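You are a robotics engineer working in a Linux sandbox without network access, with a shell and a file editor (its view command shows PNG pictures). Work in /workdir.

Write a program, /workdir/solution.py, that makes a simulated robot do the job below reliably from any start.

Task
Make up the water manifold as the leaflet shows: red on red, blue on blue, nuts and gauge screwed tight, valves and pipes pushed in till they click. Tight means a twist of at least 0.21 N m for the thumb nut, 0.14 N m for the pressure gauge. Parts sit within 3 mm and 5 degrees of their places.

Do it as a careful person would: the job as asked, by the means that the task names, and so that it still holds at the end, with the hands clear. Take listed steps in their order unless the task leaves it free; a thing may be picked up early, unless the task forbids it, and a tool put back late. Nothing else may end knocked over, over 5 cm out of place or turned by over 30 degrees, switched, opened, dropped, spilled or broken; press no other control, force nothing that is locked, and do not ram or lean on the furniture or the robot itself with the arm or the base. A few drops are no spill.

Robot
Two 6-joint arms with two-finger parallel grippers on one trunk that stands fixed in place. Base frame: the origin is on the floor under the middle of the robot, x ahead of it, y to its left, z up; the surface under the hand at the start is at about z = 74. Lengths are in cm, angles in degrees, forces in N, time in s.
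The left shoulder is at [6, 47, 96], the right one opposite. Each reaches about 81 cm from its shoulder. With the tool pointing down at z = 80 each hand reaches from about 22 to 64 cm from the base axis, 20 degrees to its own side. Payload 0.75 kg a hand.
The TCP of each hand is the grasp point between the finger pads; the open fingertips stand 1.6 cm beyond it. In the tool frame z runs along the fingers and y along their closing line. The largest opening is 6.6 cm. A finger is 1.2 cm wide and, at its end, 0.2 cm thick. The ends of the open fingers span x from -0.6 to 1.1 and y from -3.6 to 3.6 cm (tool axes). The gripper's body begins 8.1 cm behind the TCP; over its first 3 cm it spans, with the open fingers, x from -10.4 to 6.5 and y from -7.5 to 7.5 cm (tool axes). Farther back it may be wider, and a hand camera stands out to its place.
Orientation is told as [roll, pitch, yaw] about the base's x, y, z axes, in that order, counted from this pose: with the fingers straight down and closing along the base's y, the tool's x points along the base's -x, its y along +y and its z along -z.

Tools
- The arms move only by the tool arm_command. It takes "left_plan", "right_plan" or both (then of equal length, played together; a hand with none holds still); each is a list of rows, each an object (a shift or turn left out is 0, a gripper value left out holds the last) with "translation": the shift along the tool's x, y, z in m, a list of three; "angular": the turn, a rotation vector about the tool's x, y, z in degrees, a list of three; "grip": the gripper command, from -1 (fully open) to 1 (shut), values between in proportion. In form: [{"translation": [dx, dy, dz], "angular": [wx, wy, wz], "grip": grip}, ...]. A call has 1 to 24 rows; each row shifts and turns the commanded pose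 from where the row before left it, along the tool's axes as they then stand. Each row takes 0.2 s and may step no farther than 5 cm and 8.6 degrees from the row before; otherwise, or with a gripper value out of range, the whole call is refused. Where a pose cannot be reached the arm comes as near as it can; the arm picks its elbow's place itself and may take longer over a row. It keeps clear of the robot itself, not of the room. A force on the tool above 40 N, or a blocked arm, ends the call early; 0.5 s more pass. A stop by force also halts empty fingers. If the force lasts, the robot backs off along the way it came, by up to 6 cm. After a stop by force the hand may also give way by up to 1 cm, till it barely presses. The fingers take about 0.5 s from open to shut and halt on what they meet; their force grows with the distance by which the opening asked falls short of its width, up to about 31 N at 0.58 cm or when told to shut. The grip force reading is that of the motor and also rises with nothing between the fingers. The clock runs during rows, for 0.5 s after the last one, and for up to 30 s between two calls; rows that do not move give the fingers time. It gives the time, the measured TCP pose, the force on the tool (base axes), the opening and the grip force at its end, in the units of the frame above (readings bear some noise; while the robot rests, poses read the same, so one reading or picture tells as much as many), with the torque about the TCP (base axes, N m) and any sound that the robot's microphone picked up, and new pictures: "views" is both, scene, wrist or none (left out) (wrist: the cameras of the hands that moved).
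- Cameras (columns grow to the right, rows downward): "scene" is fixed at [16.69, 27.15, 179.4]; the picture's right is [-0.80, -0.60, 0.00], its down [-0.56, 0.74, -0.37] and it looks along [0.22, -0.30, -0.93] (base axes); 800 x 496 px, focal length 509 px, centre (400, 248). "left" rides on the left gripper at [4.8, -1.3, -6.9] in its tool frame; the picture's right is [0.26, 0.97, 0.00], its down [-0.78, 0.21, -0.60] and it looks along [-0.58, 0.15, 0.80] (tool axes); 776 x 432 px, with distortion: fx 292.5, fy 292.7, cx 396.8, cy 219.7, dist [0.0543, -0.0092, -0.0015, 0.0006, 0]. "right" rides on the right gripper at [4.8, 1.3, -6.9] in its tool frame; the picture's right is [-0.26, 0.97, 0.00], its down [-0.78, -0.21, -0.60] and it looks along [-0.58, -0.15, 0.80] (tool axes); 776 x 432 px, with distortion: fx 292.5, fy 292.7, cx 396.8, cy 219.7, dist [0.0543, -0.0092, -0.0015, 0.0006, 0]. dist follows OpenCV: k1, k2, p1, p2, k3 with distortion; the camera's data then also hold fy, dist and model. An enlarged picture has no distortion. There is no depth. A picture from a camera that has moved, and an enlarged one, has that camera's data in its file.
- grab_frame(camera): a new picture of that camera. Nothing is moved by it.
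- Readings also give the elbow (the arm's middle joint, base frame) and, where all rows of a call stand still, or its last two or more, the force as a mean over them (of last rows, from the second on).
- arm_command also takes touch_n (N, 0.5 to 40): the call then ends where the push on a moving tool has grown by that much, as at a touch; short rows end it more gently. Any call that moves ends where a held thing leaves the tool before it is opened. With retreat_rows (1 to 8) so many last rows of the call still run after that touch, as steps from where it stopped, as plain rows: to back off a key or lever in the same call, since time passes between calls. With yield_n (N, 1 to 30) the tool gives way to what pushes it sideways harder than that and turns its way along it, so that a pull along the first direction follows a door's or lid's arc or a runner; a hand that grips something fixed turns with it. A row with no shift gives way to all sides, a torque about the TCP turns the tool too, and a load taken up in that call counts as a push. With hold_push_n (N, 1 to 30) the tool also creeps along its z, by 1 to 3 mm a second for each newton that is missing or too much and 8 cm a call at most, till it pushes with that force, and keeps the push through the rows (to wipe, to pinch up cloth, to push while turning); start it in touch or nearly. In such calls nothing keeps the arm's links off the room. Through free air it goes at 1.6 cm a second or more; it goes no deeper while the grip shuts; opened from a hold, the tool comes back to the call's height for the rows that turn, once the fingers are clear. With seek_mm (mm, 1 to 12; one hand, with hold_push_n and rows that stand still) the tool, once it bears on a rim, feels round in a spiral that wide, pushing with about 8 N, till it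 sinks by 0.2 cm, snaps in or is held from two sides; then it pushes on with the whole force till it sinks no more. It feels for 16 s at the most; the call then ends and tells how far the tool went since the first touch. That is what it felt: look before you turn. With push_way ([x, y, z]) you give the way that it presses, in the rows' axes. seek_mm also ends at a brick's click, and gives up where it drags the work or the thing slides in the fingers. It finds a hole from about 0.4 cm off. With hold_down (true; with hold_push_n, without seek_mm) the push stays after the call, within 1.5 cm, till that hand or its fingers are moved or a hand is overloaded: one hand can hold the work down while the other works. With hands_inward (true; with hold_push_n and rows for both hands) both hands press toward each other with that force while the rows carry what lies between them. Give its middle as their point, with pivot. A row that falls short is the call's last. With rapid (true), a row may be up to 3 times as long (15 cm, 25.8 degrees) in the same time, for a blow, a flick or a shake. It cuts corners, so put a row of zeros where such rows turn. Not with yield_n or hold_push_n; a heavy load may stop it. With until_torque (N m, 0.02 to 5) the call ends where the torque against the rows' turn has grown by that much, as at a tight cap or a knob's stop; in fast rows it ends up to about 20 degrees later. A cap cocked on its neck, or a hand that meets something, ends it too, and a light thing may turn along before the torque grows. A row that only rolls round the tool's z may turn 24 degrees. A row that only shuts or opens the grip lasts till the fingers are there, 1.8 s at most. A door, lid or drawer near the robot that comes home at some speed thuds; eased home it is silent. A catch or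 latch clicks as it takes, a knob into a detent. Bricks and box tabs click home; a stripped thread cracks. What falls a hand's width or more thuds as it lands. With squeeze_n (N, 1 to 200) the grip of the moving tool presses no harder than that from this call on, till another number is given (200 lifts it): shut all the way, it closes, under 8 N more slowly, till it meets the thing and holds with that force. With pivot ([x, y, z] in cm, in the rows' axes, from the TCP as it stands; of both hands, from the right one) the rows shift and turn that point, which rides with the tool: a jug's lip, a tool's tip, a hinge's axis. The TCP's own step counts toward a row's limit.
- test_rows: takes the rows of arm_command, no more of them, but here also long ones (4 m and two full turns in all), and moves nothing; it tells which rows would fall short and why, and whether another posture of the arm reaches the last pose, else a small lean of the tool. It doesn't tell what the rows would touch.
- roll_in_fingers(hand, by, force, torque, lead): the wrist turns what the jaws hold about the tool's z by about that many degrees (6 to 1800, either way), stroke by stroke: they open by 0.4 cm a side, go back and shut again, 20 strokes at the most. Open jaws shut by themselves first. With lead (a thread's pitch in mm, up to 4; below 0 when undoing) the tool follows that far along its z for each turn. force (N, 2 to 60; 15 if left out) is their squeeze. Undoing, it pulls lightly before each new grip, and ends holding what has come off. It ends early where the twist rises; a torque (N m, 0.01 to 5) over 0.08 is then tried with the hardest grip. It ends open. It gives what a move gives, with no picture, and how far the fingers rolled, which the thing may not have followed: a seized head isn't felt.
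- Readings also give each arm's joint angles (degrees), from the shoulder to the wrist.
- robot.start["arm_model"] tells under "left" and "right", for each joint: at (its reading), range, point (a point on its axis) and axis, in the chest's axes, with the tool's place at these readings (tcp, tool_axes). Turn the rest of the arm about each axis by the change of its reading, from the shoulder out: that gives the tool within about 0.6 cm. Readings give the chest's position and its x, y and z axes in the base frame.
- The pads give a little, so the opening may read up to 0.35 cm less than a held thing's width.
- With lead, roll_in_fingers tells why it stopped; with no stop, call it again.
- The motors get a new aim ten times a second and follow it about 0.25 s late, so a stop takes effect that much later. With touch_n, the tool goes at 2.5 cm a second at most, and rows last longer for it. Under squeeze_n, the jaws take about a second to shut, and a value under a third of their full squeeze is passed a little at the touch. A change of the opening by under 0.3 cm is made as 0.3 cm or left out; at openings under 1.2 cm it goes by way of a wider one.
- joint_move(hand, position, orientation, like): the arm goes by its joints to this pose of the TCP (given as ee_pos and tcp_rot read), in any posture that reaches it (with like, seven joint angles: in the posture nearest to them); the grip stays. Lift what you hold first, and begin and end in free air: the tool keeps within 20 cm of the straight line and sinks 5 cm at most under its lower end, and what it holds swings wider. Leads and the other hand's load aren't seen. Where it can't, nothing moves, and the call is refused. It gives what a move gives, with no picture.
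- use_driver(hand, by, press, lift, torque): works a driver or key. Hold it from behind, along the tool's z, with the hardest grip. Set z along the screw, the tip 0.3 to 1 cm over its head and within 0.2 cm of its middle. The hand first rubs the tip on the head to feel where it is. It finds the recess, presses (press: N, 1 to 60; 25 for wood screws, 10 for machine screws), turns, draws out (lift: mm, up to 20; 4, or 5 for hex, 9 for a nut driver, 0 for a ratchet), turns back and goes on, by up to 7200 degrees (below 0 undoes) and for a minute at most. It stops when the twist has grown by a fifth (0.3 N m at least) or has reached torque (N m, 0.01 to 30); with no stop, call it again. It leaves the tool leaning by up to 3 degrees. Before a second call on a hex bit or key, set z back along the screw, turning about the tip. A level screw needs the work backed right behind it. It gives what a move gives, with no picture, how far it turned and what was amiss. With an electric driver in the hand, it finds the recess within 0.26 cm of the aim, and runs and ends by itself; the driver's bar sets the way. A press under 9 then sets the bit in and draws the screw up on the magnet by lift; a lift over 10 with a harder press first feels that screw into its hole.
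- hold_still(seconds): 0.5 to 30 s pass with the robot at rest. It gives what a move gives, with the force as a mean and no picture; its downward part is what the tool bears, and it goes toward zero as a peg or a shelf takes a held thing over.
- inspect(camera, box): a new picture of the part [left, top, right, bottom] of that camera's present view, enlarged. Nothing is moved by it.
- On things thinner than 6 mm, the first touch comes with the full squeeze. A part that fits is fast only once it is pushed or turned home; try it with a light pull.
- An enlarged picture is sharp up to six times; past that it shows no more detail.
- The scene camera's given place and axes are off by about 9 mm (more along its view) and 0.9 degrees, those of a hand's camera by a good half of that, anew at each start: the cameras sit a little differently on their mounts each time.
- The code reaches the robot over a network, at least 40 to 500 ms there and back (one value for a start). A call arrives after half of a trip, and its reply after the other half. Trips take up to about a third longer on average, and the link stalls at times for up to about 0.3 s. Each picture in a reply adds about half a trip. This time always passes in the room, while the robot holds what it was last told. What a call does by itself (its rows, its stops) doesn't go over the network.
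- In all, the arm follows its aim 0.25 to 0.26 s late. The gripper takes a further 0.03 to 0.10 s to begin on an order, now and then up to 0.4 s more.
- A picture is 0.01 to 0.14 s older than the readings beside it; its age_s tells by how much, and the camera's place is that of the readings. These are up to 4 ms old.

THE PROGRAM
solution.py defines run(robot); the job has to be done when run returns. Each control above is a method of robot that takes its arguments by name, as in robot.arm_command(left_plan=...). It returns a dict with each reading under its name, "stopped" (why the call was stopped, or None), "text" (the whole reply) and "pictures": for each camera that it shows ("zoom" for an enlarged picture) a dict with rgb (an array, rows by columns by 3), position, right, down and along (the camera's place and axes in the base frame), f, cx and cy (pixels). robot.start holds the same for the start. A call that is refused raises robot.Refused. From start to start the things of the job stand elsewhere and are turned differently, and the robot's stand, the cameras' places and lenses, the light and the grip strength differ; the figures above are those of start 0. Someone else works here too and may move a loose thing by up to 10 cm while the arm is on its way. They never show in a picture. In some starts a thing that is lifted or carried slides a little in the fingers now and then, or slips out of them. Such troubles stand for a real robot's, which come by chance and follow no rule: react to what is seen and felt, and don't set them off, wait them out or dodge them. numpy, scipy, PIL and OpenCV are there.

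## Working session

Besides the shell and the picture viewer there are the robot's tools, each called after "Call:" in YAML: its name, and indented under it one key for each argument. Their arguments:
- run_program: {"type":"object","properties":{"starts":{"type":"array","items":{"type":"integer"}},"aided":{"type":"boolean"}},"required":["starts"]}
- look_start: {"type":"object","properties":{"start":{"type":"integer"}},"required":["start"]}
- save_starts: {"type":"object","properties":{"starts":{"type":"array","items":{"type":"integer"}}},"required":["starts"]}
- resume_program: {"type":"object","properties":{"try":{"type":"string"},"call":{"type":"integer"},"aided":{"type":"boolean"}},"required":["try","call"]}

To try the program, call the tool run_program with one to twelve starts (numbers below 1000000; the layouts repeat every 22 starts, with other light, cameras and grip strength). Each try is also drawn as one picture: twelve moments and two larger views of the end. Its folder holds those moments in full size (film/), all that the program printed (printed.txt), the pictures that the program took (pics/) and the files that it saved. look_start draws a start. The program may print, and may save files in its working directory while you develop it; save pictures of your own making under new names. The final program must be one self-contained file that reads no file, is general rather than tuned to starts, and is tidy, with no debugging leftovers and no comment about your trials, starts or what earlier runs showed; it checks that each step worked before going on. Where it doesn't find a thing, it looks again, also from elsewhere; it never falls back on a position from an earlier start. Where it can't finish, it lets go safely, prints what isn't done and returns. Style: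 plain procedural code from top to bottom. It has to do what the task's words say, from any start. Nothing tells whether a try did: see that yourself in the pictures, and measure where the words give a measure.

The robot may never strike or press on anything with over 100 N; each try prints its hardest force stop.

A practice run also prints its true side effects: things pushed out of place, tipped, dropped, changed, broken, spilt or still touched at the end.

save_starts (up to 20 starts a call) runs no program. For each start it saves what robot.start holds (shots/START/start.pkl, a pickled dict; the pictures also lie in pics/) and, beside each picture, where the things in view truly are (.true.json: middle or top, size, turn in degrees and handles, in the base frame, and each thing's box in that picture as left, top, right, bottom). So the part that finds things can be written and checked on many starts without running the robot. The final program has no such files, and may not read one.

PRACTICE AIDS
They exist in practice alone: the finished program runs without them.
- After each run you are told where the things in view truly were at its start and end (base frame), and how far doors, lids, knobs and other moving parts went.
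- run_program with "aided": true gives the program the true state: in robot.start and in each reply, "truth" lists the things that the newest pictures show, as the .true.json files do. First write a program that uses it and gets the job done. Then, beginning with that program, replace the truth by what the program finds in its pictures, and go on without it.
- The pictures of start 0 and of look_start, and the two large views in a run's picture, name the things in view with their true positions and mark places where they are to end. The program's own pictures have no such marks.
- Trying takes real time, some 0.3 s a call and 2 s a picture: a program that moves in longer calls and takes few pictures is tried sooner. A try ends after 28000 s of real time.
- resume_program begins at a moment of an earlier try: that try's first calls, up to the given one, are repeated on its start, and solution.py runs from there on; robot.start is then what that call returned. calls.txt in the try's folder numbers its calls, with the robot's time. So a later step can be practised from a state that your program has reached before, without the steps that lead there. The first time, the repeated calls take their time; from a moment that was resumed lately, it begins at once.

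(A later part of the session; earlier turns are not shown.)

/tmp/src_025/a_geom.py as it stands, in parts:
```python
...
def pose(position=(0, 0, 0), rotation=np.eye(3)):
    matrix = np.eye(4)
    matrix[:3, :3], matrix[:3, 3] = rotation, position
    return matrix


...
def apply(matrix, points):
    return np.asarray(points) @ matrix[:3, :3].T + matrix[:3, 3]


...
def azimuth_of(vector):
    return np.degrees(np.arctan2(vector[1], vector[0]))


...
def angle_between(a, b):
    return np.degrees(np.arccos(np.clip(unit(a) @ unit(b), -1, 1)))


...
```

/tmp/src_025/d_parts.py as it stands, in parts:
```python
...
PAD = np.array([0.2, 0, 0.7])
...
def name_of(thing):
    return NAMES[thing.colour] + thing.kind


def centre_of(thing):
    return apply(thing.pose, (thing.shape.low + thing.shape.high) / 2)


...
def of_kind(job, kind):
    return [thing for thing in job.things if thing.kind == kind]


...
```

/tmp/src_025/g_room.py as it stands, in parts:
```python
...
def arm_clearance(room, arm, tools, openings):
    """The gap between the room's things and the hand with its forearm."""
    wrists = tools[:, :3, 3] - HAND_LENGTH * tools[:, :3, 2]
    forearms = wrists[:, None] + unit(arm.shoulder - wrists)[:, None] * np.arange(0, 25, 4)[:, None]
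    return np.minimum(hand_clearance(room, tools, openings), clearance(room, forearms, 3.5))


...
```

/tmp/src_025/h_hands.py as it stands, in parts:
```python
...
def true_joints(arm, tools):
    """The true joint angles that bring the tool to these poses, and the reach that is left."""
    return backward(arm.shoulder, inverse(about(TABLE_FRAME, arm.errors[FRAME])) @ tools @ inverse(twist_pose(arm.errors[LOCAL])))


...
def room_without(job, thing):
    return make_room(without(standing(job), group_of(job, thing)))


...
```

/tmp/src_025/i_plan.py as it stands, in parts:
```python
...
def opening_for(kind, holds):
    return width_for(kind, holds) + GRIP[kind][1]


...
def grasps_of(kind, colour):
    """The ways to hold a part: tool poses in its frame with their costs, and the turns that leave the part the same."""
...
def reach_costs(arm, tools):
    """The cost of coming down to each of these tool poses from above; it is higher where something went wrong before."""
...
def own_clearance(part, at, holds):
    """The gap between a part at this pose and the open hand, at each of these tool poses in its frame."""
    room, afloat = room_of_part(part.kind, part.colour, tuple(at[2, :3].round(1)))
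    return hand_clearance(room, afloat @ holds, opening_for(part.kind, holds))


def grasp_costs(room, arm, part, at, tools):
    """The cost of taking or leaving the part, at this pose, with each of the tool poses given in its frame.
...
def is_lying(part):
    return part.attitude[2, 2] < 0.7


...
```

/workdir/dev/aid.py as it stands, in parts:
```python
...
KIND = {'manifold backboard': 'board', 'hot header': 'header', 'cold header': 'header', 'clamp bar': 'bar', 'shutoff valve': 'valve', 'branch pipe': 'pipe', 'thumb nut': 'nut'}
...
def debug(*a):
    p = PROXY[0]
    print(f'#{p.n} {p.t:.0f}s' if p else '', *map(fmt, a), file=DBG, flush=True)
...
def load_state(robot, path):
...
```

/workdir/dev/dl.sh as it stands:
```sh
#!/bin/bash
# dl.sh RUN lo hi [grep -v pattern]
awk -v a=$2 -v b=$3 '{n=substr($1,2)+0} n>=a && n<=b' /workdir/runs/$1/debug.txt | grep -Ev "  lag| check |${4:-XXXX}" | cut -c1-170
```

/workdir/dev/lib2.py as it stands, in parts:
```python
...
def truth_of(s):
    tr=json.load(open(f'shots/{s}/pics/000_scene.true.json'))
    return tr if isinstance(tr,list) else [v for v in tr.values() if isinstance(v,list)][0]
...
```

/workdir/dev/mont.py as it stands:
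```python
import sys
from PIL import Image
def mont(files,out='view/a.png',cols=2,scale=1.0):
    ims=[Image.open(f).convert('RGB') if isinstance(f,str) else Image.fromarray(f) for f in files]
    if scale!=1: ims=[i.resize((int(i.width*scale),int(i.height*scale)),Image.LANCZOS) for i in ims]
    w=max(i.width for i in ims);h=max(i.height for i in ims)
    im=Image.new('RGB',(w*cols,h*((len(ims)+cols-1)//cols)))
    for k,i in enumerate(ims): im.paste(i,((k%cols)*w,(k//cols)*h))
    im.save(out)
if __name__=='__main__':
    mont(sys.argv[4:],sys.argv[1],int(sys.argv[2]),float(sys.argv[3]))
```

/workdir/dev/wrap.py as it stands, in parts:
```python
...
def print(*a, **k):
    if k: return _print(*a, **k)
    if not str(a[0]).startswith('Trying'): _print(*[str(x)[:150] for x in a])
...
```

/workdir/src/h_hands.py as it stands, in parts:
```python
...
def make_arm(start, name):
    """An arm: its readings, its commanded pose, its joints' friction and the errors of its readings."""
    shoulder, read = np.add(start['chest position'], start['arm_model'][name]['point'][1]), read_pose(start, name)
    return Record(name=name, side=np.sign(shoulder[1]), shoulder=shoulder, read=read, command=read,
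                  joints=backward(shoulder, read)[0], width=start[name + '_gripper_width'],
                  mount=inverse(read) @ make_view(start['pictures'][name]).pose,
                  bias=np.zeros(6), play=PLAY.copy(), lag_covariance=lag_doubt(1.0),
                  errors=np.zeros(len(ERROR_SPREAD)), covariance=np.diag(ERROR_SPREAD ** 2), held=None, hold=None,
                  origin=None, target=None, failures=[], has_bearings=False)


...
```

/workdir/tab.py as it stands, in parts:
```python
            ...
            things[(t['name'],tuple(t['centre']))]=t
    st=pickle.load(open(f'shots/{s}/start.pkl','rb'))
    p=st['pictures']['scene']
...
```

View /workdir/view/a.png

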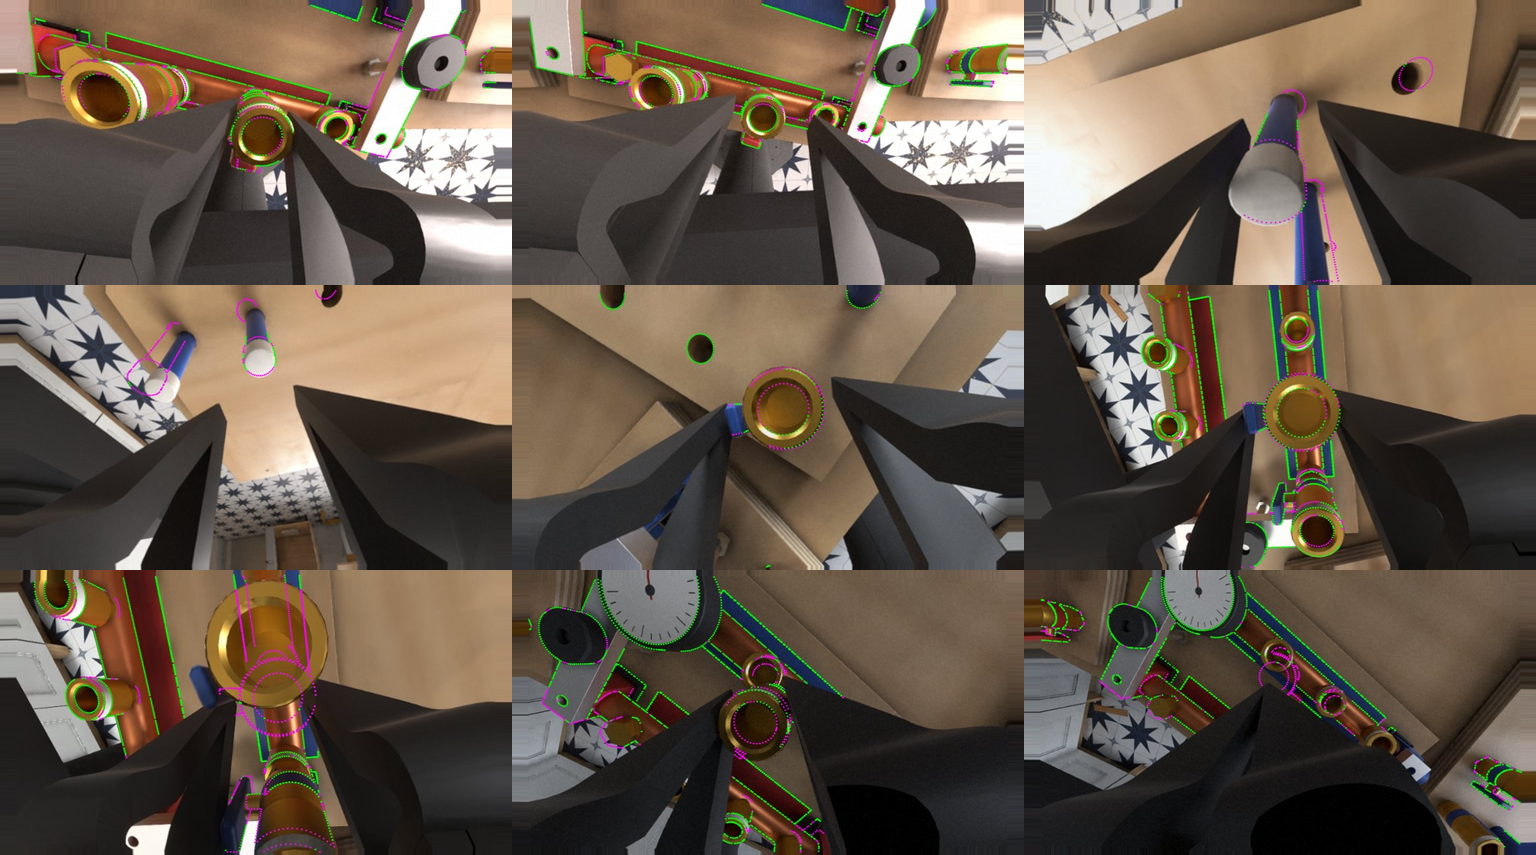

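```bash
cd /workdir && cat > dev/tr.py <<'E'
import pickle,sys,glob,numpy as np
# tr.py RUN name lo hi x y [r]: truth of things of that name near (x,y)
log=pickle.load(open(glob.glob(f'/workdir/runs/{sys.argv[1]}*/log.pkl')[0],'rb'))
lo,hi=int(sys.argv[3]),int(sys.argv[4]); p=np.array([float(a) for a in sys.argv[5:7]]); r=float(sys.argv[7]) if len(sys.argv)>7 else 3
last=None
for n in range(lo,min(hi,len(log))+1):
    for t in log[n-1][2].get('truth') or []:
        c=t.get('centre') or t.get('top')
        if sys.argv[2] in t['name'] and (not len(p) or np.linalg.norm(np.array(c[:2])-p)<r):
            s=(c,t['yaw'],t.get('tilt'),t.get('foot_top_z'))
            if s!=last: print(n,t['name'],*s)
            last=s
E
grep '==' runs/025_start40/debug.txt | awk '{n=substr($1,2)+0} n>=660 && n<=790' | cut -c1-150; python dev/tr.py 025_start40 valve 680 790 42.5 -2.5 3.5 | head -30; python dev/tr.py 025_start40 board 600 790 | head; dev/dl.sh 025_start40 720 760 'settle|look |aim|focus board|focus header' | grep -E 'press|gripped'; python dev/tr.py 025_start44 board 30 1100 | head -20; python dev/tr.py 025_start44 pipe 1 1100 32 -32 3 | head
```

```text
#697 1354s == arm_command stopped: stopped in row 3 (right hand): the force on the tool passed its limit at 40 N (the readings are from after the stop
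#706 1366s == SETBACK the blue valve is not where it was
#721 1380s == survey; lost []
#721 1380s == route blue valve left 40.44 [41.96  0.55 77.33] lean 0.59
#728 1412s == arm_command stopped: stopped in row 4 (left hand): the force on the tool passed its limit at 40 N (the readings are from after the stop)
#731 1416s == arm_command stopped: stopped in row 3 (left hand): the force on the tool passed its limit at 40 N (the readings are from after the stop)
#733 1419s == arm_command stopped: stopped in row 4 (left hand): the force on the tool passed its limit at 40 N (the readings are from after the stop)
#745 1434s == route blue valve left 93.33 [41.45  1.68 77.29] lean 15.84
#754 1454s == arm_command stopped: stopped in row 2 (left hand): the force on the tool passed its limit at 40 N (the readings are from after the stop)
#756 1456s == arm_command stopped: stopped in row 2 (left hand): the force on the tool passed its limit at 40 N (the readings are from after the stop)
#772 1478s == rested blue valve [-0.02 -0.06 -0.17 -0.29 -0.49  0.55]
#772 1478s == route blue valve left 6.26 [53.29 39.34 77.65] lean 49.77
600 manifold backboard [38.7, 1.4, 78.3] -102.0 0 [74.0, 82.7]
604 manifold backboard [38.7, 1.4, 78.4] -102.0 0 [73.9, 82.8]
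605 manifold backboard [38.7, 1.4, 78.4] -102.0 1 [73.7, 83.0]
606 manifold backboard [38.8, 1.4, 78.3] -102.0 0 [74.0, 82.7]
613 manifold backboard [38.7, 1.4, 78.4] -102.0 1 [73.9, 82.9]
614 manifold backboard [38.7, 1.4, 78.4] -102.0 1 [73.7, 83.0]
615 manifold backboard [38.8, 1.4, 78.3] -102.0 0 [74.0, 82.7]
620 manifold backboard [38.8, 1.4, 78.4] -102.0 0 [73.9, 82.8]
624 manifold backboard [38.8, 1.4, 78.3] -102.0 0 [74.0, 82.7]
726 manifold backboard [38.7, 1.4, 78.4] -102.0 1 [73.7, 83.0]
#757 1457s gripped 1.48 [ 0.03 -0.24  0.61 -0.55 -0.22 -0.13]
30 manifold backboard [40.3, -0.4, 78.3] -89.0 0 [74.0, 82.7]
43 manifold backboard [38.7, -1.7, 78.4] -94.0 0 [74.0, 82.7]
44 manifold backboard [38.7, -1.7, 78.3] -94.0 0 [74.0, 82.7]
45 manifold backboard [40.2, -3.2, 78.4] -88.0 0 [74.0, 82.9]
46 manifold backboard [40.2, -3.2, 78.4] -88.0 0 [74.0, 82.8]
47 manifold backboard [35.4, -3.0, 78.3] -102.0 0 [74.0, 82.7]
49 manifold backboard [35.4, -3.0, 78.4] -102.0 0 [74.0, 82.7]
50 manifold backboard [35.4, -3.0, 78.3] -102.0 0 [74.0, 82.7]
119 manifold backboard [35.3, -3.0, 78.4] -102.0 1 [73.7, 83.0]
120 manifold backboard [35.4, -3.0, 78.4] -102.0 0 [73.9, 82.8]
121 manifold backboard [35.4, -3.0, 78.3] -102.0 0 [74.0, 82.7]
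127 manifold backboard [35.4, -3.0, 78.4] -102.0 0 [73.9, 82.8]
128 manifold backboard [35.4, -3.0, 78.3] -102.0 0 [74.0, 82.7]
129 manifold backboard [35.4, -3.0, 78.4] -102.0 0 [73.9, 82.8]
130 manifold backboard [35.4, -3.0, 78.3] -102.0 0 [74.0, 82.7]
190 manifold backboard [35.4, -3.1, 78.4] -102.0 1 [73.8, 82.9]
191 manifold backboard [35.4, -3.0, 78.3] -102.0 0 [74.0, 82.7]
218 manifold backboard [35.4, -3.0, 78.4] -102.0 0 [74.0, 82.7]
219 manifold backboard [35.4, -3.0, 78.3] -102.0 0 [74.0, 82.7]
225 manifold backboard [35.4, -3.1, 78.4] -102.0 1 [73.7, 83.0]
1 branch pipe [33.1, -33.9, 79.3] -93.0 0 [74.3, 84.3]
889 branch pipe [33.1, -34.0, 79.4] -93.0 1 [74.3, 84.4]
890 branch pipe [33.3, -34.0, 83.8] -94.0 2 [78.7, 88.8]
891 branch pipe [32.9, -34.1, 83.2] -94.0 2 [78.1, 88.2]
892 branch pipe [32.9, -34.1, 83.1] -94.0 2 [78.1, 88.2]
```

```bash
cd /workdir && dev/dl.sh 025_start40 645 692 'settle|look |focus board|focus header' | tail -32;  python dev/tr.py 025_start40 valve 660 730 40 0 8 | head -30; ls runs/025_start40/v06[5-9]*.jpg | tr '\n' ' ' | sed 's/runs.025_start40.//g'
```

```text
#646 1278s held 167 0.83 [-0.01 -0.01  0.01 -0.12  0.39  0.26]
#646 1278s aim 0.15
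#647 1280s held 166 0.84 [ 0.    0.01 -0.   -0.09 -0.14  0.38]
#647 1280s aim 0.42
#651 1284s held 167 0.80 [ 0.    0.   -0.    0.03  0.1   0.11]
#651 1284s aim 0.03
#652 1286s lower to 1.20 at 1.92 [ 0.22  0.21  0.71  0.89 -0.77  0.12] [ 0.09  1.78  0.71 -0.07  0.32  0.07]
#653 1291s wiggle to 1.20 at 1.88 [-0.05  0.2   0.68  0.66 -0.35 -0.16] [ 0.05  1.87 -0.24  0.01  0.15 -0.09]
#655 1293s held 136 0.71 [-0.13  0.   -0.19  0.02 -5.04  0.1 ]
#655 1293s aim 0.82
#657 1296s held 141 0.71 [ 0.02  0.   -0.03 -0.04  0.11 -0.11]
#657 1296s aim 0.11
#659 1299s lower to 1.20 at 1.96 [ 0.28  0.2   0.75  0.86 -0.9   0.24] [ 0.2   1.82  0.83 -0.03  0.3   0.44]
#660 1304s wiggle to 1.20 at 1.94 [ 0.12  0.12  0.74  0.85 -0.3  -0.11] [ 0.32  1.96 -0.39 -0.28  0.35  0.25]
#662 1306s held 137 0.64 [ 0.05 -0.01 -0.03 -0.01 -4.06  0.26]
#662 1306s aim 0.65
#667 1311s held 121 0.60 [-0.    0.    0.    0.07  0.48 -0.13]
#667 1311s aim 0.11
#669 1314s lower to 1.20 at 1.93 [ 0.24  0.21  0.73  0.83 -0.82  0.14] [-0.11  1.73  0.79  0.37  0.2   0.17]
#670 1319s wiggle to 1.20 at 1.92 [ 0.09  0.21  0.72  0.4  -0.29 -0.09] [ 0.16  1.51  0.45 -0.07 -0.4   0.16]
#672 1321s held 132 0.54 [ 0.08 -0.01  0.02 -0.15  0.25  0.33]
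#672 1321s aim 0.30
#675 1325s lower to 1.20 at 1.97 [ 0.06  0.13  0.76  0.76 -0.72 -0.02] [-0.1   2.16  0.32  0.14  0.24 -0.1 ]
#676 1330s wiggle to 1.20 at 1.97 [ 0.13  0.15  0.76  0.63 -0.7   0.03] [ 0.17  1.98 -0.36  0.22  0.39  0.08]
#678 1332s held 132 0.55 [ 0.04 -0.    0.   -0.05  1.62  0.01]
#678 1332s aim 0.44
#683 1337s held 135 0.56 [ 0.05  0.   -0.   -0.79  2.98  1.95]
#683 1337s aim 0.51
#687 1341s held 134 0.61 [-0.    0.01 -0.02 -0.7  -1.43  1.93]
#687 1341s aim 0.23
#692 1348s lower to 1.20 at 0.67 [-0.13 -0.21 -0.53 -0.36  0.15 -0.09] [-0.02  1.38 -0.36  0.04  0.27 -0.03]
v0651.jpg v0655.jpg v0657.jpg v0662.jpg v0667.jpg v0672.jpg v0678.jpg v0683.jpg v0687.jpg v0699.jpg 
```

```bash
cd /workdir && python dev/mont.py view/a.png 2 1 runs/025_start40/v0{646,651,662,687}.jpg; dev/dl.sh 025_start40 620 646 'settle|look |focus board|focus header' | head -20; cat src/e_fit.py
```

```text
#620 1222s stroke 4 False 49.14 [-0.18  0.19  2.42] 4.83 [-0.22, 0.47, 0.09]
#621 1226s == arm_command stopped: stopped in row 11 (left hand): the torque grew by the amount asked; the commanded pose is now the measured one heard: None
#621 1226s stroke 4 True 85.67 [-0.09  0.16  2.41] 4.83 [-0.01, -0.07, -0.04]
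#622 1226s twist 0.51 85.77 2.40 4.83
#623 1227s twist 0.51 85.76 2.51 4.83
#626 1231s   focus gauge 172 0.95 [ 0.17  0.21  0.02 -0.1   0.04 -0.01]
#626 1231s == put gauge True [ 0.2  -0.18  0.02  0.05  0.1  -0.01]
#626 1231s == route blue valve right 6.73 [ 51.05 -22.26  74.4 ] lean 20.06
#632 1252s   focus valve 80 0.91 [ 0.   -0.05  0.   -0.09 -0.48 -0.01]
#635 1256s   focus valve 129 0.75 [ 0.05 -0.    0.   -0.19 -0.28  0.68]
#637 1258s gripped 2.50 [ 0.01 -0.    0.04  0.12 -0.27  0.63]
#639 1261s held 172 0.77 [-0.03  0.04  0.05  0.05  1.88 -0.31]
#643 1274s held 165 0.82 [-0.    0.01 -0.01 -1.04 -0.07  3.2 ]
#643 1274s aim 1.47
#646 1278s held 167 0.83 [-0.01 -0.01  0.01 -0.12  0.39  0.26]
#646 1278s aim 0.15
# ---------------------------------------------------------------- fitting models to pictures

# For each material: its usual colour, and how much its lightness and its two hues vary (on a log scale).
LOOKS = {WOOD: ((186, 157, 121), (0.28, 0.04, 0.05)), RED: ((190, 60, 58), (0.3, 0.2, 0.1)),
         BLUE: ((60, 98, 180), (0.3, 0.13, 0.13)), BRASS: ((160, 120, 45), (0.45, 0.11, 0.2)),
         COPPER: ((172, 95, 55), (0.4, 0.16, 0.13)), WHITE: ((235, 235, 232), (0.22, 0.04, 0.04)),
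         BLACK: ((50, 49, 48), (0.3, 0.05, 0.05)), STEEL: ((175, 173, 170), (0.4, 0.05, 0.05)),
         HOLE: ((50, 38, 27), (0.33, 0.1, 0.1)), BORE: ((72, 42, 8), (0.3, 0.13, 0.2)),
         HAND: ((50, 50, 50), (0.3, 0.05, 0.05)), SILVER: ((200, 190, 175), (0.35, 0.06, 0.08)),
         PAPER: ((188, 182, 172), (0.3, 0.04, 0.05)), ANY: ((186, 157, 121), (0.5, 0.2, 0.2))}
MODEL_FLAW = 0.025


def colour_features(rgb):
    """Lightness and two hues on a log scale, so that an edge looks alike in any light."""
    mix = np.array([[1 / 3, 1 / 3, 1 / 3], [1, -1, 0], [0, 1, -1]], np.float32)
    return np.log(np.asarray(rgb, np.float32) + 25) @ mix.T


COLOUR = colour_features([LOOKS[m][0] for m in sorted(LOOKS)])
SPREAD = np.array([LOOKS[m][1] for m in sorted(LOOKS)])


def make_view(picture):
    """A pinhole view of a picture that the robot sent."""
    rgb, f, cx, cy = picture['rgb'], picture['f'], picture['cx'], picture['cy']
    valid = np.ones(rgb.shape[:2], np.uint8)
    if picture.get('dist') is not None:
        real = np.array([[f, 0, cx - 0.5], [0, picture.get('fy', f), cy - 0.5], [0, 0, 1]])
        ideal = np.array([[f, 0, cx - 0.5], [0, f, cy - 0.5], [0, 0, 1]])
        maps = cv2.initUndistortRectifyMap(real, np.array(picture['dist']), None, ideal, rgb.shape[1::-1], cv2.CV_32FC1)
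        rgb = cv2.remap(rgb, *maps, cv2.INTER_LINEAR, borderMode=cv2.BORDER_REPLICATE)
        valid = cv2.remap(valid, *maps, cv2.INTER_NEAREST)
    axes = Rotation.from_matrix(np.c_[picture['right'], picture['down'], picture['along']]).as_matrix()
    return Record(rgb=rgb, features=colour_features(rgb), f=f, centre=np.array([cx - 0.5, cy - 0.5]),
                  pose=pose(picture['position'], axes), valid=valid)


def project(view, points):
    local = apply(inverse(view.pose), points)
    return view.centre + view.f * local[..., :2] / np.maximum(local[..., 2:], 1e-3)


def pixel_rays(view, pixels):
    return unit(np.c_[(pixels - view.centre) / view.f, np.ones(len(pixels))]) @ view.pose[:3, :3].T


def in_view(view, pixels, margin=3):
    size = np.array(view.valid.shape[::-1])
    inside = ((pixels >= margin) & (pixels < size - margin)).all(-1)
    cell = np.clip(pixels, 0, size - 1).astype(int)
    return inside & (view.valid[cell[..., 1], cell[..., 0]] > 0)


def look_up(image, pixels):
    grid = np.ascontiguousarray(pixels, np.float32)
    return cv2.remap(image, grid, None, cv2.INTER_LINEAR, borderMode=cv2.BORDER_REPLICATE)


def visible_edges(view, group, others, most=1500, spacing=2.5):
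    """Where the group's models say that one material meets another in the view, and how that edge should look."""
    eye, things = view.pose[:3, 3], list(group) + list(others)
    outlines = [outline_points(thing, eye) for thing in group]
    points, tangents = (np.concatenate(rows) for rows in zip(*outlines))
    owner = np.repeat(np.arange(len(group)), [len(rows[0]) for rows in outlines])
    pixels = project(view, points)
    along = project(view, points + 0.12 * tangents) - pixels
    length = norm(along, axis=1) + 1e-9
    normals = np.c_[along[:, 1], -along[:, 0]] / length[:, None]
    share = np.minimum(length / spacing, 1) * in_view(view, pixels) * ((points - eye) @ view.pose[:3, 2] > 2)
    weight = np.bincount(owner, share, len(group))[owner] + 100
    share *= np.minimum(4 * most / weight ** 0.6 / max((share / weight ** 0.6).sum(), 1e-3), 1)
    keep = np.flatnonzero(np.diff(np.floor(np.cumsum(share)), prepend=0) > 0)

    def beside(offset):
        both = np.r_[pixels[keep] + offset * normals[keep], pixels[keep] - offset * normals[keep]]
        return [values.reshape(2, -1) for values in cast(things, eye, pixel_rays(view, both))]

    distance, sides, hit = beside(0.25)
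    away = norm(points[keep] - eye, axis=1)
    good = (sides[0] != sides[1]) & (sides != HAND).all(0) & (hit == owner[keep]).any(0)
    good &= np.abs(distance.min(0) - away) < 0.15 + np.sqrt(away / view.f)
    keep, sides = keep[good], sides[:, good]
    good = (beside(1.8)[1] == sides).all(0)
    keep, sides = keep[good], sides[:, good]
    step = COLOUR[sides[0]] - COLOUR[sides[1]]
    weights = step / (SPREAD[sides[0]] ** 2 + SPREAD[sides[1]] ** 2 + np.array([0.1, 0.05, 0.05]) ** 2)
    contrast = (weights * step).sum(1)
    good = contrast > 1.5
    keep, weights = keep[good], weights[good] / contrast[good, None]
    return Record(points=points[keep], pixels=pixels[keep], normals=normals[keep], weights=weights.astype(np.float32),
                  owner=owner[keep], index=keep, sides=sides[:, good])


def pixel_motion(view, points, frame):
    """How far each point moves in the picture for a unit of each shift and turn about the frame."""
    local = apply(inverse(view.pose), points)
    by_point = np.zeros((len(points), 2, 3))
    by_point[:, 0, 0] = by_point[:, 1, 1] = 1
    by_point[:, :, 2] = -local[:, :2] / local[:, 2:]
    by_point = by_point * (view.f / local[:, 2, None, None]) @ view.pose[:3, :3].T
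    turns = [np.radians(np.cross(axis, points - frame[:3, 3])) for axis in frame[:3, :3].T]
    return np.concatenate([by_point @ frame[:3, :3], by_point @ np.stack(turns, 2)], 2)


def gradient_images(view, pixels, margin, blur):
    """The smoothed colour gradients around the pixels, scaled so that a full step reads 1, and their corner."""
    low = np.maximum(pixels.min(0) - margin, 0).astype(int)
    high = (pixels.max(0) + margin + 2).astype(int)
    smooth = cv2.GaussianBlur(view.features[low[1]:high[1], low[0]:high[0]], (0, 0), blur)
    scale = 2.5 * np.hypot(blur, 0.9) / 2
    return [cv2.Sobel(smooth, cv2.CV_32F, *order, ksize=1, scale=scale) for order in ((1, 0), (0, 1))], low


def edge_strength(gradients, corner, pixels, normals, weights):
    """How much the picture looks like the expected edge at pixels (edges by trials by 2)."""
    across = sum(look_up(image, pixels - corner) * normals[:, axis, None, None].astype(np.float32)
                 for axis, image in enumerate(gradients))
    return np.einsum('ntc,nc->nt', across, weights)


def search(view, edges, members, free):
    """The amount of a freedom that lays its things' edges best on the picture, by narrowing random trials."""
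    chosen = np.flatnonzero(members[edges.owner])
    size = free.spread.shape[1]
    if len(chosen) < 12:
        return np.zeros(size)
    chosen = chosen[np.linspace(0, len(chosen) - 1, min(260, len(chosen))).astype(int)]
    pixels, normals, weights = edges.pixels[chosen], edges.normals[chosen], edges.weights[chosen]
    motion = pixel_motion(view, edges.points[chosen], free.frame) @ free.spread
    random = np.random.default_rng(0)
    reach = np.sqrt(np.median((motion ** 2).sum((1, 2))))
    trials, blur = random.normal(size=(400 * size, size)), reach / 3.5
    trials[0] = 0
    while True:
        blur = max(blur, 1.0)
        gradients, corner = gradient_images(view, pixels, 3 * reach + 8, blur)
        moved = pixels[:, None] + np.einsum('nij,tj->nti', motion, trials, optimize=True)
        strength = edge_strength(gradients, corner, moved, normals, weights)
        score = np.clip(strength, -0.15, 0.6).mean(0) - 0.004 * (trials ** 2).sum(1)
        best = trials[np.argsort(-score)[:25]]
        if blur <= 1.0:
            return best[0]
        blur /= 1.45
        sharpness = np.einsum('nij,nik->jk', motion, motion) / len(motion) / (0.7 * blur) ** 2 + 5 * np.eye(size)
        trials = np.r_[best, np.repeat(best, 24, 0) + random.multivariate_normal(np.zeros(size), inverse(sharpness), 600)]


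def edge_offsets(view, edges, reach):
    """For each edge point, the offsets along its normal at which the picture has such an edge, and their strengths."""
    offsets = np.arange(-reach - 0.5, reach + 0.6, 0.5)
    gradients, corner = gradient_images(view, edges.pixels, reach + 6, 0.8)
    line = edges.pixels[:, None] + offsets[None, :, None] * edges.normals[:, None]
    strength = edge_strength(gradients, corner, line, edges.normals, edges.weights)
    before, middle, after = strength[:, :-2], strength[:, 1:-1], strength[:, 2:]
    peak = (middle >= before) & (middle > after) & (middle > 0.2)
    fine = 0.25 * (before - after) / np.minimum(before - 2 * middle + after, -1e-6)
    return offsets[1:-1] + np.where(peak, fine, 0), np.where(peak, np.minimum(middle, 0.8), 0)


def freedom(things, frame, spread):
    """Things that may move as one body; spread holds the likely shifts and turns about the frame."""
    spread = np.diag(spread) if np.ndim(spread) == 1 else spread
    return Record(things=things, frame=frame, spread=spread[:, spread.any(0)])


def fit(view, things, freedoms, others=(), wide=(), most=1500):
    """Moves the things within their freedoms, the first outermost, till their edges fit the view.

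    The freedoms listed in wide are searched first. The result tells each freedom's move and what stays uncertain
    of the first, and for each thing its pose, the number of its edge points in view and the share that was found.
    """
    members = np.array([[any(thing is member for member in free.things) for thing in things] for free in freedoms])
    ends = np.cumsum([free.spread.shape[1] for free in freedoms])
    parts = [slice(end - free.spread.shape[1], end) for end, free in zip(ends, freedoms)]
    amount, normal = np.zeros(ends[-1]), np.eye(ends[-1])
    counts, found = np.zeros(len(things)), np.zeros(len(things))

    def placed():
        moves = [about(free.frame, free.spread @ amount[part]) for free, part in zip(freedoms, parts)]
        poses = np.array([thing.pose for thing in things])
        for move, inside in zip(moves[::-1], members[::-1]):
            poses[inside] = move @ poses[inside]
        return moves, poses

    def edges_now():
        return visible_edges(view, [Record(shape=thing.shape, pose=at) for thing, at in zip(things, placed()[1])], others, most)

    for index in wide:
        amount[parts[index]] = search(view, edges_now(), members[index], freedoms[index])
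    for widths in ((3.0, 2.0, 1.5, 1.0), (1.5, 1.0, 0.8, 0.8)):
        edges = edges_now()
        if len(edges.points) < 12:
            break
        offsets, strengths = edge_offsets(view, edges, 2.5 * widths[0])
        slope = np.zeros((len(offsets), len(amount)))
        for free, part, inside, move in zip(freedoms, parts, members[:, edges.owner], placed()[0]):
            frame = pose(apply(move, free.frame[:3, 3]), free.frame[:3, :3])
            motion = pixel_motion(view, edges.points[inside], frame) @ free.spread
            slope[inside, part] = np.einsum('ni,nij->nj', edges.normals[inside], motion)
        change = np.zeros(len(amount))
        flaw = MODEL_FLAW * view.f / norm(edges.points - view.pose[:3, 3], axis=1, keepdims=True)
        for width in np.hypot(np.repeat(widths, 2)[:, None, None], flaw):
            match = strengths * np.exp(-0.5 * ((offsets - (slope @ change)[:, None]) / width) ** 2)
            match /= (match.sum(1, keepdims=True) + 0.08) * (2 * width) ** 2
            normal = slope.T @ (slope * match.sum(1)[:, None]) + np.eye(len(amount))
            change = np.linalg.solve(normal, slope.T @ (match * offsets).sum(1) - amount)
        amount += change
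        hit = ((np.abs(offsets - (slope @ change)[:, None]) < 1.2 + flaw) & (strengths > 0)).any(1)
        counts, found = np.bincount(edges.owner, minlength=len(things)), np.bincount(edges.owner, hit, len(things))
    moves, poses = placed()
    spread = freedoms[0].spread
    return Record(moves=moves, poses=poses, counts=counts, shares=found / np.maximum(counts, 1), count=counts.sum(),
                  share=found.sum() / max(counts.sum(), 1), strain=norm(amount[parts[0]]),
                  covariance=spread @ inverse(normal)[parts[0], parts[0]] @ spread.T)
```

View /workdir/view/a.png

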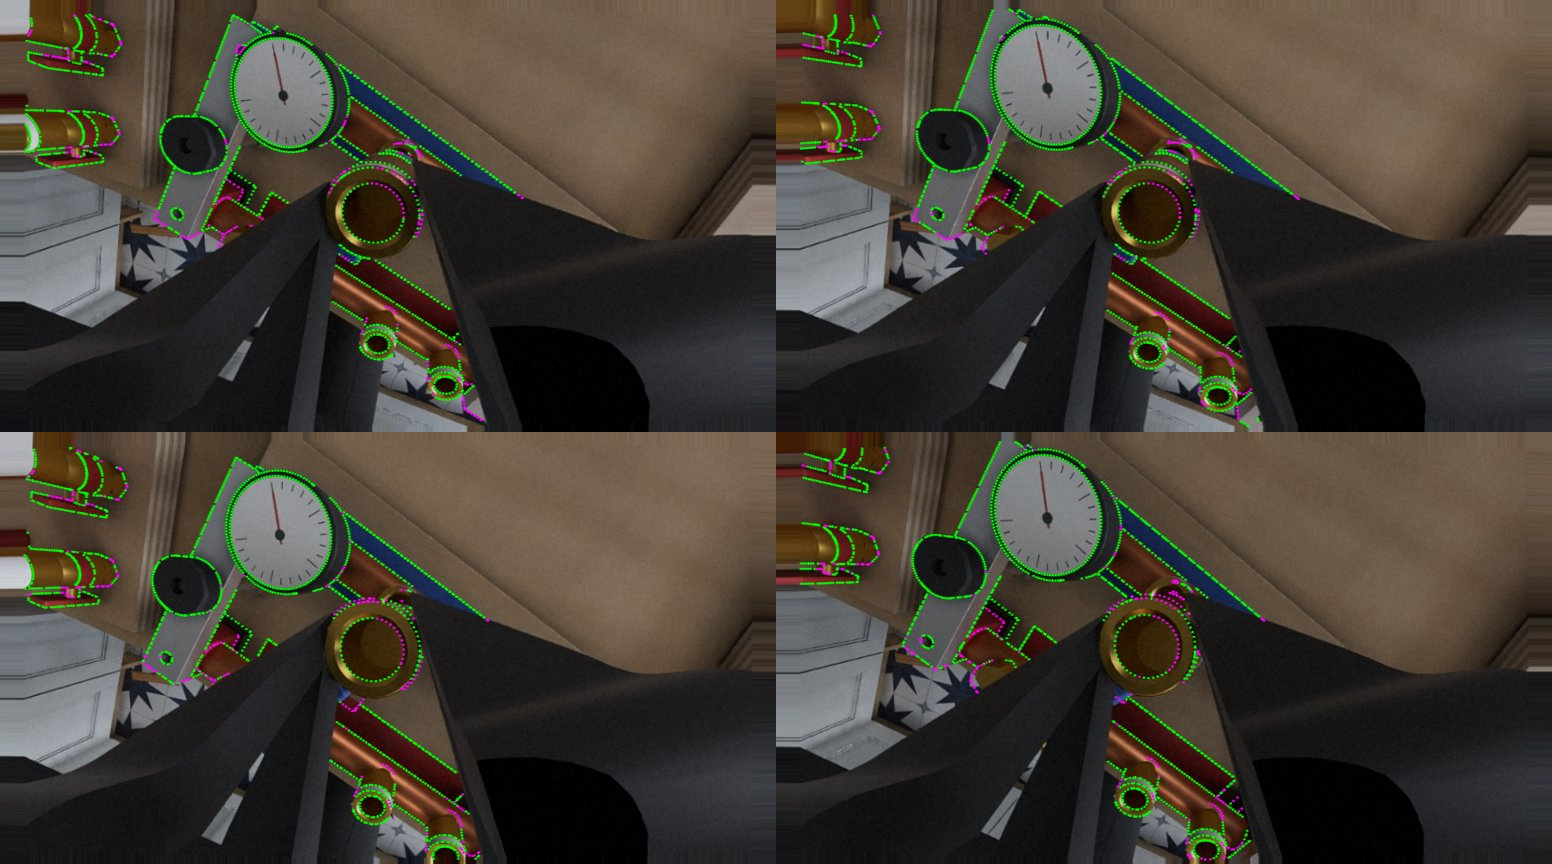

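```bash
cd /workdir && cat > dev/ins.py <<'E'
exec(open('/workdir/dev/lib2.py').read())
import re,collections
rows=[]
for d in sorted(sum([glob.glob(f'runs/{p}*') for p in sys.argv[1:]],[])):
    L=open(d+'/debug.txt').read().split('\n'); seq=[]
    states={int(f.split('_')[-1][:-4]):f for f in glob.glob(d+'/state_*.pkl')}
    for l in L:
        m=re.match(r'#(\d+) \S+ (lower|wiggle) to (\S+) at (\S+) \[(.*?)\]',l)
        if '== route' in l: seq=[]
        if m and float(m[3])>-0.4:
            seq.append((m[2][0],float(m[4])-float(m[3]),np.array(m[5].split(),float)))
        m=re.match(r'#(\d+) ',l)
        if m and int(m[1]) in states and seq:
            job=pickle.load(open(states.pop(int(m[1])),'rb'))
            for a in job.arms:
                if a.held:
                    cam=apply(inverse(a.hold),a.mount[:3,3])-Z*a.held.shape.high[2]
                    rows.append((a.held.kind,d[5:],int(m[1]),angle_between(cam,Z),angle_between(a.hold[:3,2],-Z),''.join(s[0] for s in seq),seq[0][2][:2],a.held.pose[2,3]>79))
                    seq=[]
for kind in ('valve','pipe','nut','gauge','bar','header'):
    R=[r for r in rows if r[0]==kind]
    print(kind,len(R))
    for lo,hi in ((0,15),(15,25),(25,35),(35,50),(50,180)):
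        print('  view',lo,hi,dict(collections.Counter(r[5] for r in R if lo<=r[3]<hi)))
for r in rows:
    if len(r[5])>2: print(*map(fmt,r))
E
python dev/ins.py 025 022
```

```text
valve 70
  view 0 15 {'l': 5, 'lwlwl': 2, 'lwlwlwlwl': 1}
  view 15 25 {'l': 9, 'lw': 5}
  view 25 35 {'l': 15, 'lw': 2, 'lwl': 1}
  view 35 50 {'l': 11, 'lwl': 2}
  view 50 180 {'l': 13, 'lw': 4}
pipe 37
  view 0 15 {'l': 5}
  view 15 25 {'l': 4}
  view 25 35 {'l': 2}
  view 35 50 {'l': 8}
  view 50 180 {'l': 16, 'lw': 2}
nut 28
  view 0 15 {'lwlwlwlwl': 1, 'l': 7, 'lw': 1}
  view 15 25 {'l': 2}
  view 25 35 {'lwlw': 1, 'l': 5}
  view 35 50 {'l': 6, 'lw': 1, 'lwl': 1}
  view 50 180 {'l': 1, 'lwl': 1, 'lwlw': 1}
gauge 11
  view 0 15 {'lwlwlwlwlwlwlwlwl': 1, 'l': 3}
  view 15 25 {}
  view 25 35 {'l': 1}
  view 35 50 {'lwlwlwlw': 1}
  view 50 180 {'l': 4, 'lw': 1}
bar 29
  view 0 15 {'l': 9}
  view 15 25 {'l': 18}
  view 25 35 {}
  view 35 50 {'l': 1}
  view 50 180 {'l': 1}
header 30
  view 0 15 {'l': 4, 'lw': 1}
  view 15 25 {'l': 1, 'lw': 2}
  view 25 35 {'lw': 2, 'l': 3}
  view 35 50 {'l': 6, 'lw': 4}
  view 50 180 {'lwlw': 2, 'l': 4, 'lw': 1}
header 022_start23 562 72.95 20.43 lwlw [0.05 0.04] False
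nut 022_start25 492 12.17 22.00 lwlwlwlwl [0.21 0.35] True
nut 022_start25 763 29.84 6.34 lwlw [ 0.23 -0.57] True
gauge 022_start30 484 13.60 22.06 lwlwlwlwlwlwlwlwl [-0.01  0.09] False
gauge 022_start30 779 39.94 1.46 lwlwlwlw [0.04 0.06] True
valve 025_start34 658 12.51 38.87 lwlwl [0.24 0.1 ] True
valve 025_start34 754 9.19 26.95 lwlwl [0.16 0.12] True
valve 025_start36 749 35.82 1.58 lwl [ 0.32 -0.19] True
nut 025_start38 380 36.16 3.07 lwl [ 0.19 -0.23] True
nut 025_start40 435 64.09 31.28 lwl [-0.07  0.22] True
valve 025_start40 692 12.02 23.18 lwlwlwlwl [0.22 0.21] True
header 025_start44 128 59.74 10.14 lwlw [0.09 0.02] False
valve 025_start45 173 25.97 44.01 lwl [ 0.03 -0.14] False
valve 025_start50 64 43.34 58.51 lwl [0.05 0.11] False
nut 025_start50 463 55.50 22.41 lwlw [ 0.12 -0.08] True
```

```bash
cd /workdir && cat > dev/t4.py <<'E'
exec(open('/workdir/dev/lib2.py').read())
if '-v' not in sys.argv: debug=lambda *a:None
say=lambda *a:print(*map(fmt,a))
def state(p):
    return load_state(Record(),p.replace(':','/state_')+'.pkl')
def why(job,part):
    room,g=room_without(job,part),grasps_of(part.kind,part.colour)
    holds=(g.spins[:,None]@g.tools).reshape(-1,4,4); tools=part.pose@holds
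    print(name_of(part),part.pose[:3,3],'axis',part.pose[:3,2],'y',part.pose[:3,1])
    for arm in job.arms:
        j,left=true_joints(arm,tools); r=reach_costs(arm,tools); c=grasp_costs(room,arm,part,part.pose,holds)
        gaps=arm_clearance(room,arm,tools,opening_for(part.kind,holds)); own=own_clearance(part,part.pose,holds)
        print(' ',arm.name,'dist %.1f'%norm((centre_of(part)-arm.shoulder)[:2]),'az %.0f'%azimuth_of(centre_of(part)-arm.shoulder),'axis az %.0f'%azimuth_of(part.pose[:3,2]),'n',len(holds),'reachable',np.isfinite(r).sum(),'clear',((gaps>.1)&(own>.03)).sum(),'both',np.isfinite(c).sum(), 'best left of clear',left[(gaps>.1)&(own>.03)].max(initial=-99).round(1))
        for i in np.argsort(c)[:4]:
            if np.isfinite(c[i]): print('    cost',c[i].round(1),'lean',angle_between(tools[i][:3,2],-Z).round(),'pad',apply(holds[i],PAD),'left',left[i].round(1))
E
cat > /tmp/a.py <<'E'
exec(open('/workdir/dev/t4.py').read())
for p,k in (('025_start41:72','valve'),('025_start45:311','valve'),('025_start33:500','gauge')):
    job=state(p); print(p,[a.shoulder for a in job.arms])
    for part in of_kind(job,k):
        if is_lying(part): why(job,part)
E
python /tmp/a.py
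```

```text
025_start41:72 [array([ 5.99, 47.01, 96.01]), array([  5.99, -46.99,  96.01])]
red valve [61.48 23.95 75.58] axis [ 1.    0.05 -0.05] y [ 0.06 -0.97  0.25]
  left dist 63.4 az -21 axis az 3 n 672 reachable 0 clear 26 both 0 best left of clear 1.9
  right dist 92.8 az 50 axis az 3 n 672 reachable 0 clear 26 both 0 best left of clear -23.4
025_start45:311 [array([ 6.  , 47.  , 95.98]), array([  6.  , -47.  ,  95.98])]
blue valve [46.13 -7.52 75.48] axis [ 0.87 -0.5  -0.04] y [-0.46 -0.82  0.33]
  left dist 71.1 az -52 axis az -30 n 672 reachable 0 clear 13 both 0 best left of clear -7.1
  right dist 57.7 az 41 axis az -30 n 672 reachable 34 clear 13 both 0 best left of clear 0.5
025_start33:500 [array([ 5.98, 47.  , 96.02]), array([  5.98, -47.  ,  96.02])]
gauge [54.81  8.58 74.48] axis [-0.55 -0.49  0.68] y [-0.83  0.43 -0.37]
  left dist 61.9 az -40 axis az -139 n 408 reachable 66 clear 51 both 0 best left of clear 1.9
  right dist 72.4 az 49 axis az -139 n 408 reachable 43 clear 51 both 0 best left of clear 2.0
```

```bash
cd /workdir; cat > /tmp/a.py <<'E'
exec(open('/workdir/dev/t4.py').read())
for s in range(20):
    tr=truth_of(s); st=pickle.load(open(f'shots/{s}/start.pkl','rb'))
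    sh=[np.add(st['chest position'],st['arm_model'][n]['point'][1]) for n in('left','right')]
    out=[]
    for t in tr:
        c=np.array(t.get('centre') or t.get('top'))
        if t['name']=='manifold backboard': b=f"board {c[:2]} {t['yaw']:.0f}"
        elif 'header' in t['name']: out.append(f"{t['name'][:1]}H {c[:2].round()} {t['yaw']:.0f}")
        elif t['name'] in KIND and t['foot_top_z'][0]<74.15: out.append(f"{KIND[t['name']][0]}{'L' if t['foot_top_z'][1]<79 else 'S'} {c[:2].round()} d{min(norm((c-x)[:2]) for x in sh):.0f}")
    print(s,sh[0].round(),b,'|',' '.join(out).replace('.]',']').replace('. ',' '))
print({t['name'] for s in range(20) for t in truth_of(s)})
E
python /tmp/a.py
```

```text
0 [ 6. 47. 96.] board [40.3 -0.4] -89 | hH [47 38] 1 cH [ 45 -44] -3
1 [ 6. 47. 96.] board [43.9  8.6] 0 | hH [48 46] -1 cH [ 47 -34] 0 vL [50 24] d50 vL [35 24] d37 vL [ 41 -10] d51 vL [ 31 -12] d43
2 [ 6. 47. 96.] board [51.4  1.3] -95 | hH [46 43] -1 cH [ 47 -39] -2 vL [33 20] d38
3 [ 6. 47. 96.] board [48.6 15.4] -91 | hH [46 56] -4 cH [ 45 -26] -3
4 [ 6. 47. 96.] board [44.8 17.7] 12 | hH [47 56] -4 cH [ 47 -24] 0 vS [31  0] d53
5 [ 6. 47. 96.] board [49.7 -2.4] -84 | hH [47 38] -1 cH [ 46 -45] -2 vL [31 13] d42
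6 [ 6. 47. 96.] board [50.   8.2] -163 | hH [52 53] 0 cH [ 51 -31] -1 vL [57 28] d54 vL [41 29] d39
7 [ 6. 47. 96.] board [47.7 -1.4] -91 | hH [48 44] 5 cH [ 45 -41] 0
8 [ 6. 47. 96.] board [43.2  6.5] 90 | hH [47 48] 4 cH [ 48 -35] 6
9 [ 6. 47. 96.] board [47.9  4.3] -89 | hH [49 48] -1 cH [ 45 -35] 0 vL [33 22] d37 vL [32 -8] d47
10 [ 6. 47. 96.] board [48. -4.] -90 | hH [45 38] 4 cH [ 47 -44] -1 vL [33 14] d42 vL [ 32 -20] d37
11 [ 6. 47. 96.] board [49.6 -4.4] -93 | hH [48 37] -4 cH [ 47 -44] 0 vL [32 14] d42
12 [ 6. 47. 96.] board [50.8 -0.6] -5 | hH [52 49] 7 cH [ 50 -35] -5 vL [60 22] d59
13 [ 6. 47. 96.] board [51.5 -5.2] 8 | hH [50 43] -1 cH [ 53 -41] 1 vL [39 20] d43 vS [50 19] d52
14 [ 6. 47. 96.] board [47.3  4.6] 172 | hH [48 40] -6 cH [ 48 -40] 0
15 [ 6. 47. 96.] board [51.3  9.8] 85 | hH [51 50] -3 cH [ 52 -29] 0 vS [36 -8] d50
16 [ 6. 47. 96.] board [48.4  6.6] -91 | hH [48 46] -1 cH [ 47 -34] 0 vL [ 33 -10] d46
17 [ 6. 47. 96.] board [48.8 10.8] -93 | hH [46 52] -3 cH [ 46 -30] -3 vL [28 -3] d49
18 [ 6. 47. 96.] board [57.  -0.5] -87 | hH [50 43] 3 cH [ 52 -40] 2 vS [ 36 -17] d42
19 [ 6. 47. 96.] board [55.4 -0.4] -175 | hH [56 48] 7 cH [ 55 -34] -1 vS [45 24] d45 vL [66 24] d64
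{'shutoff valve', 'hot header', 'cold header', 'thumb nut', 'branch pipe', 'clamp bar', 'manifold backboard'}
```

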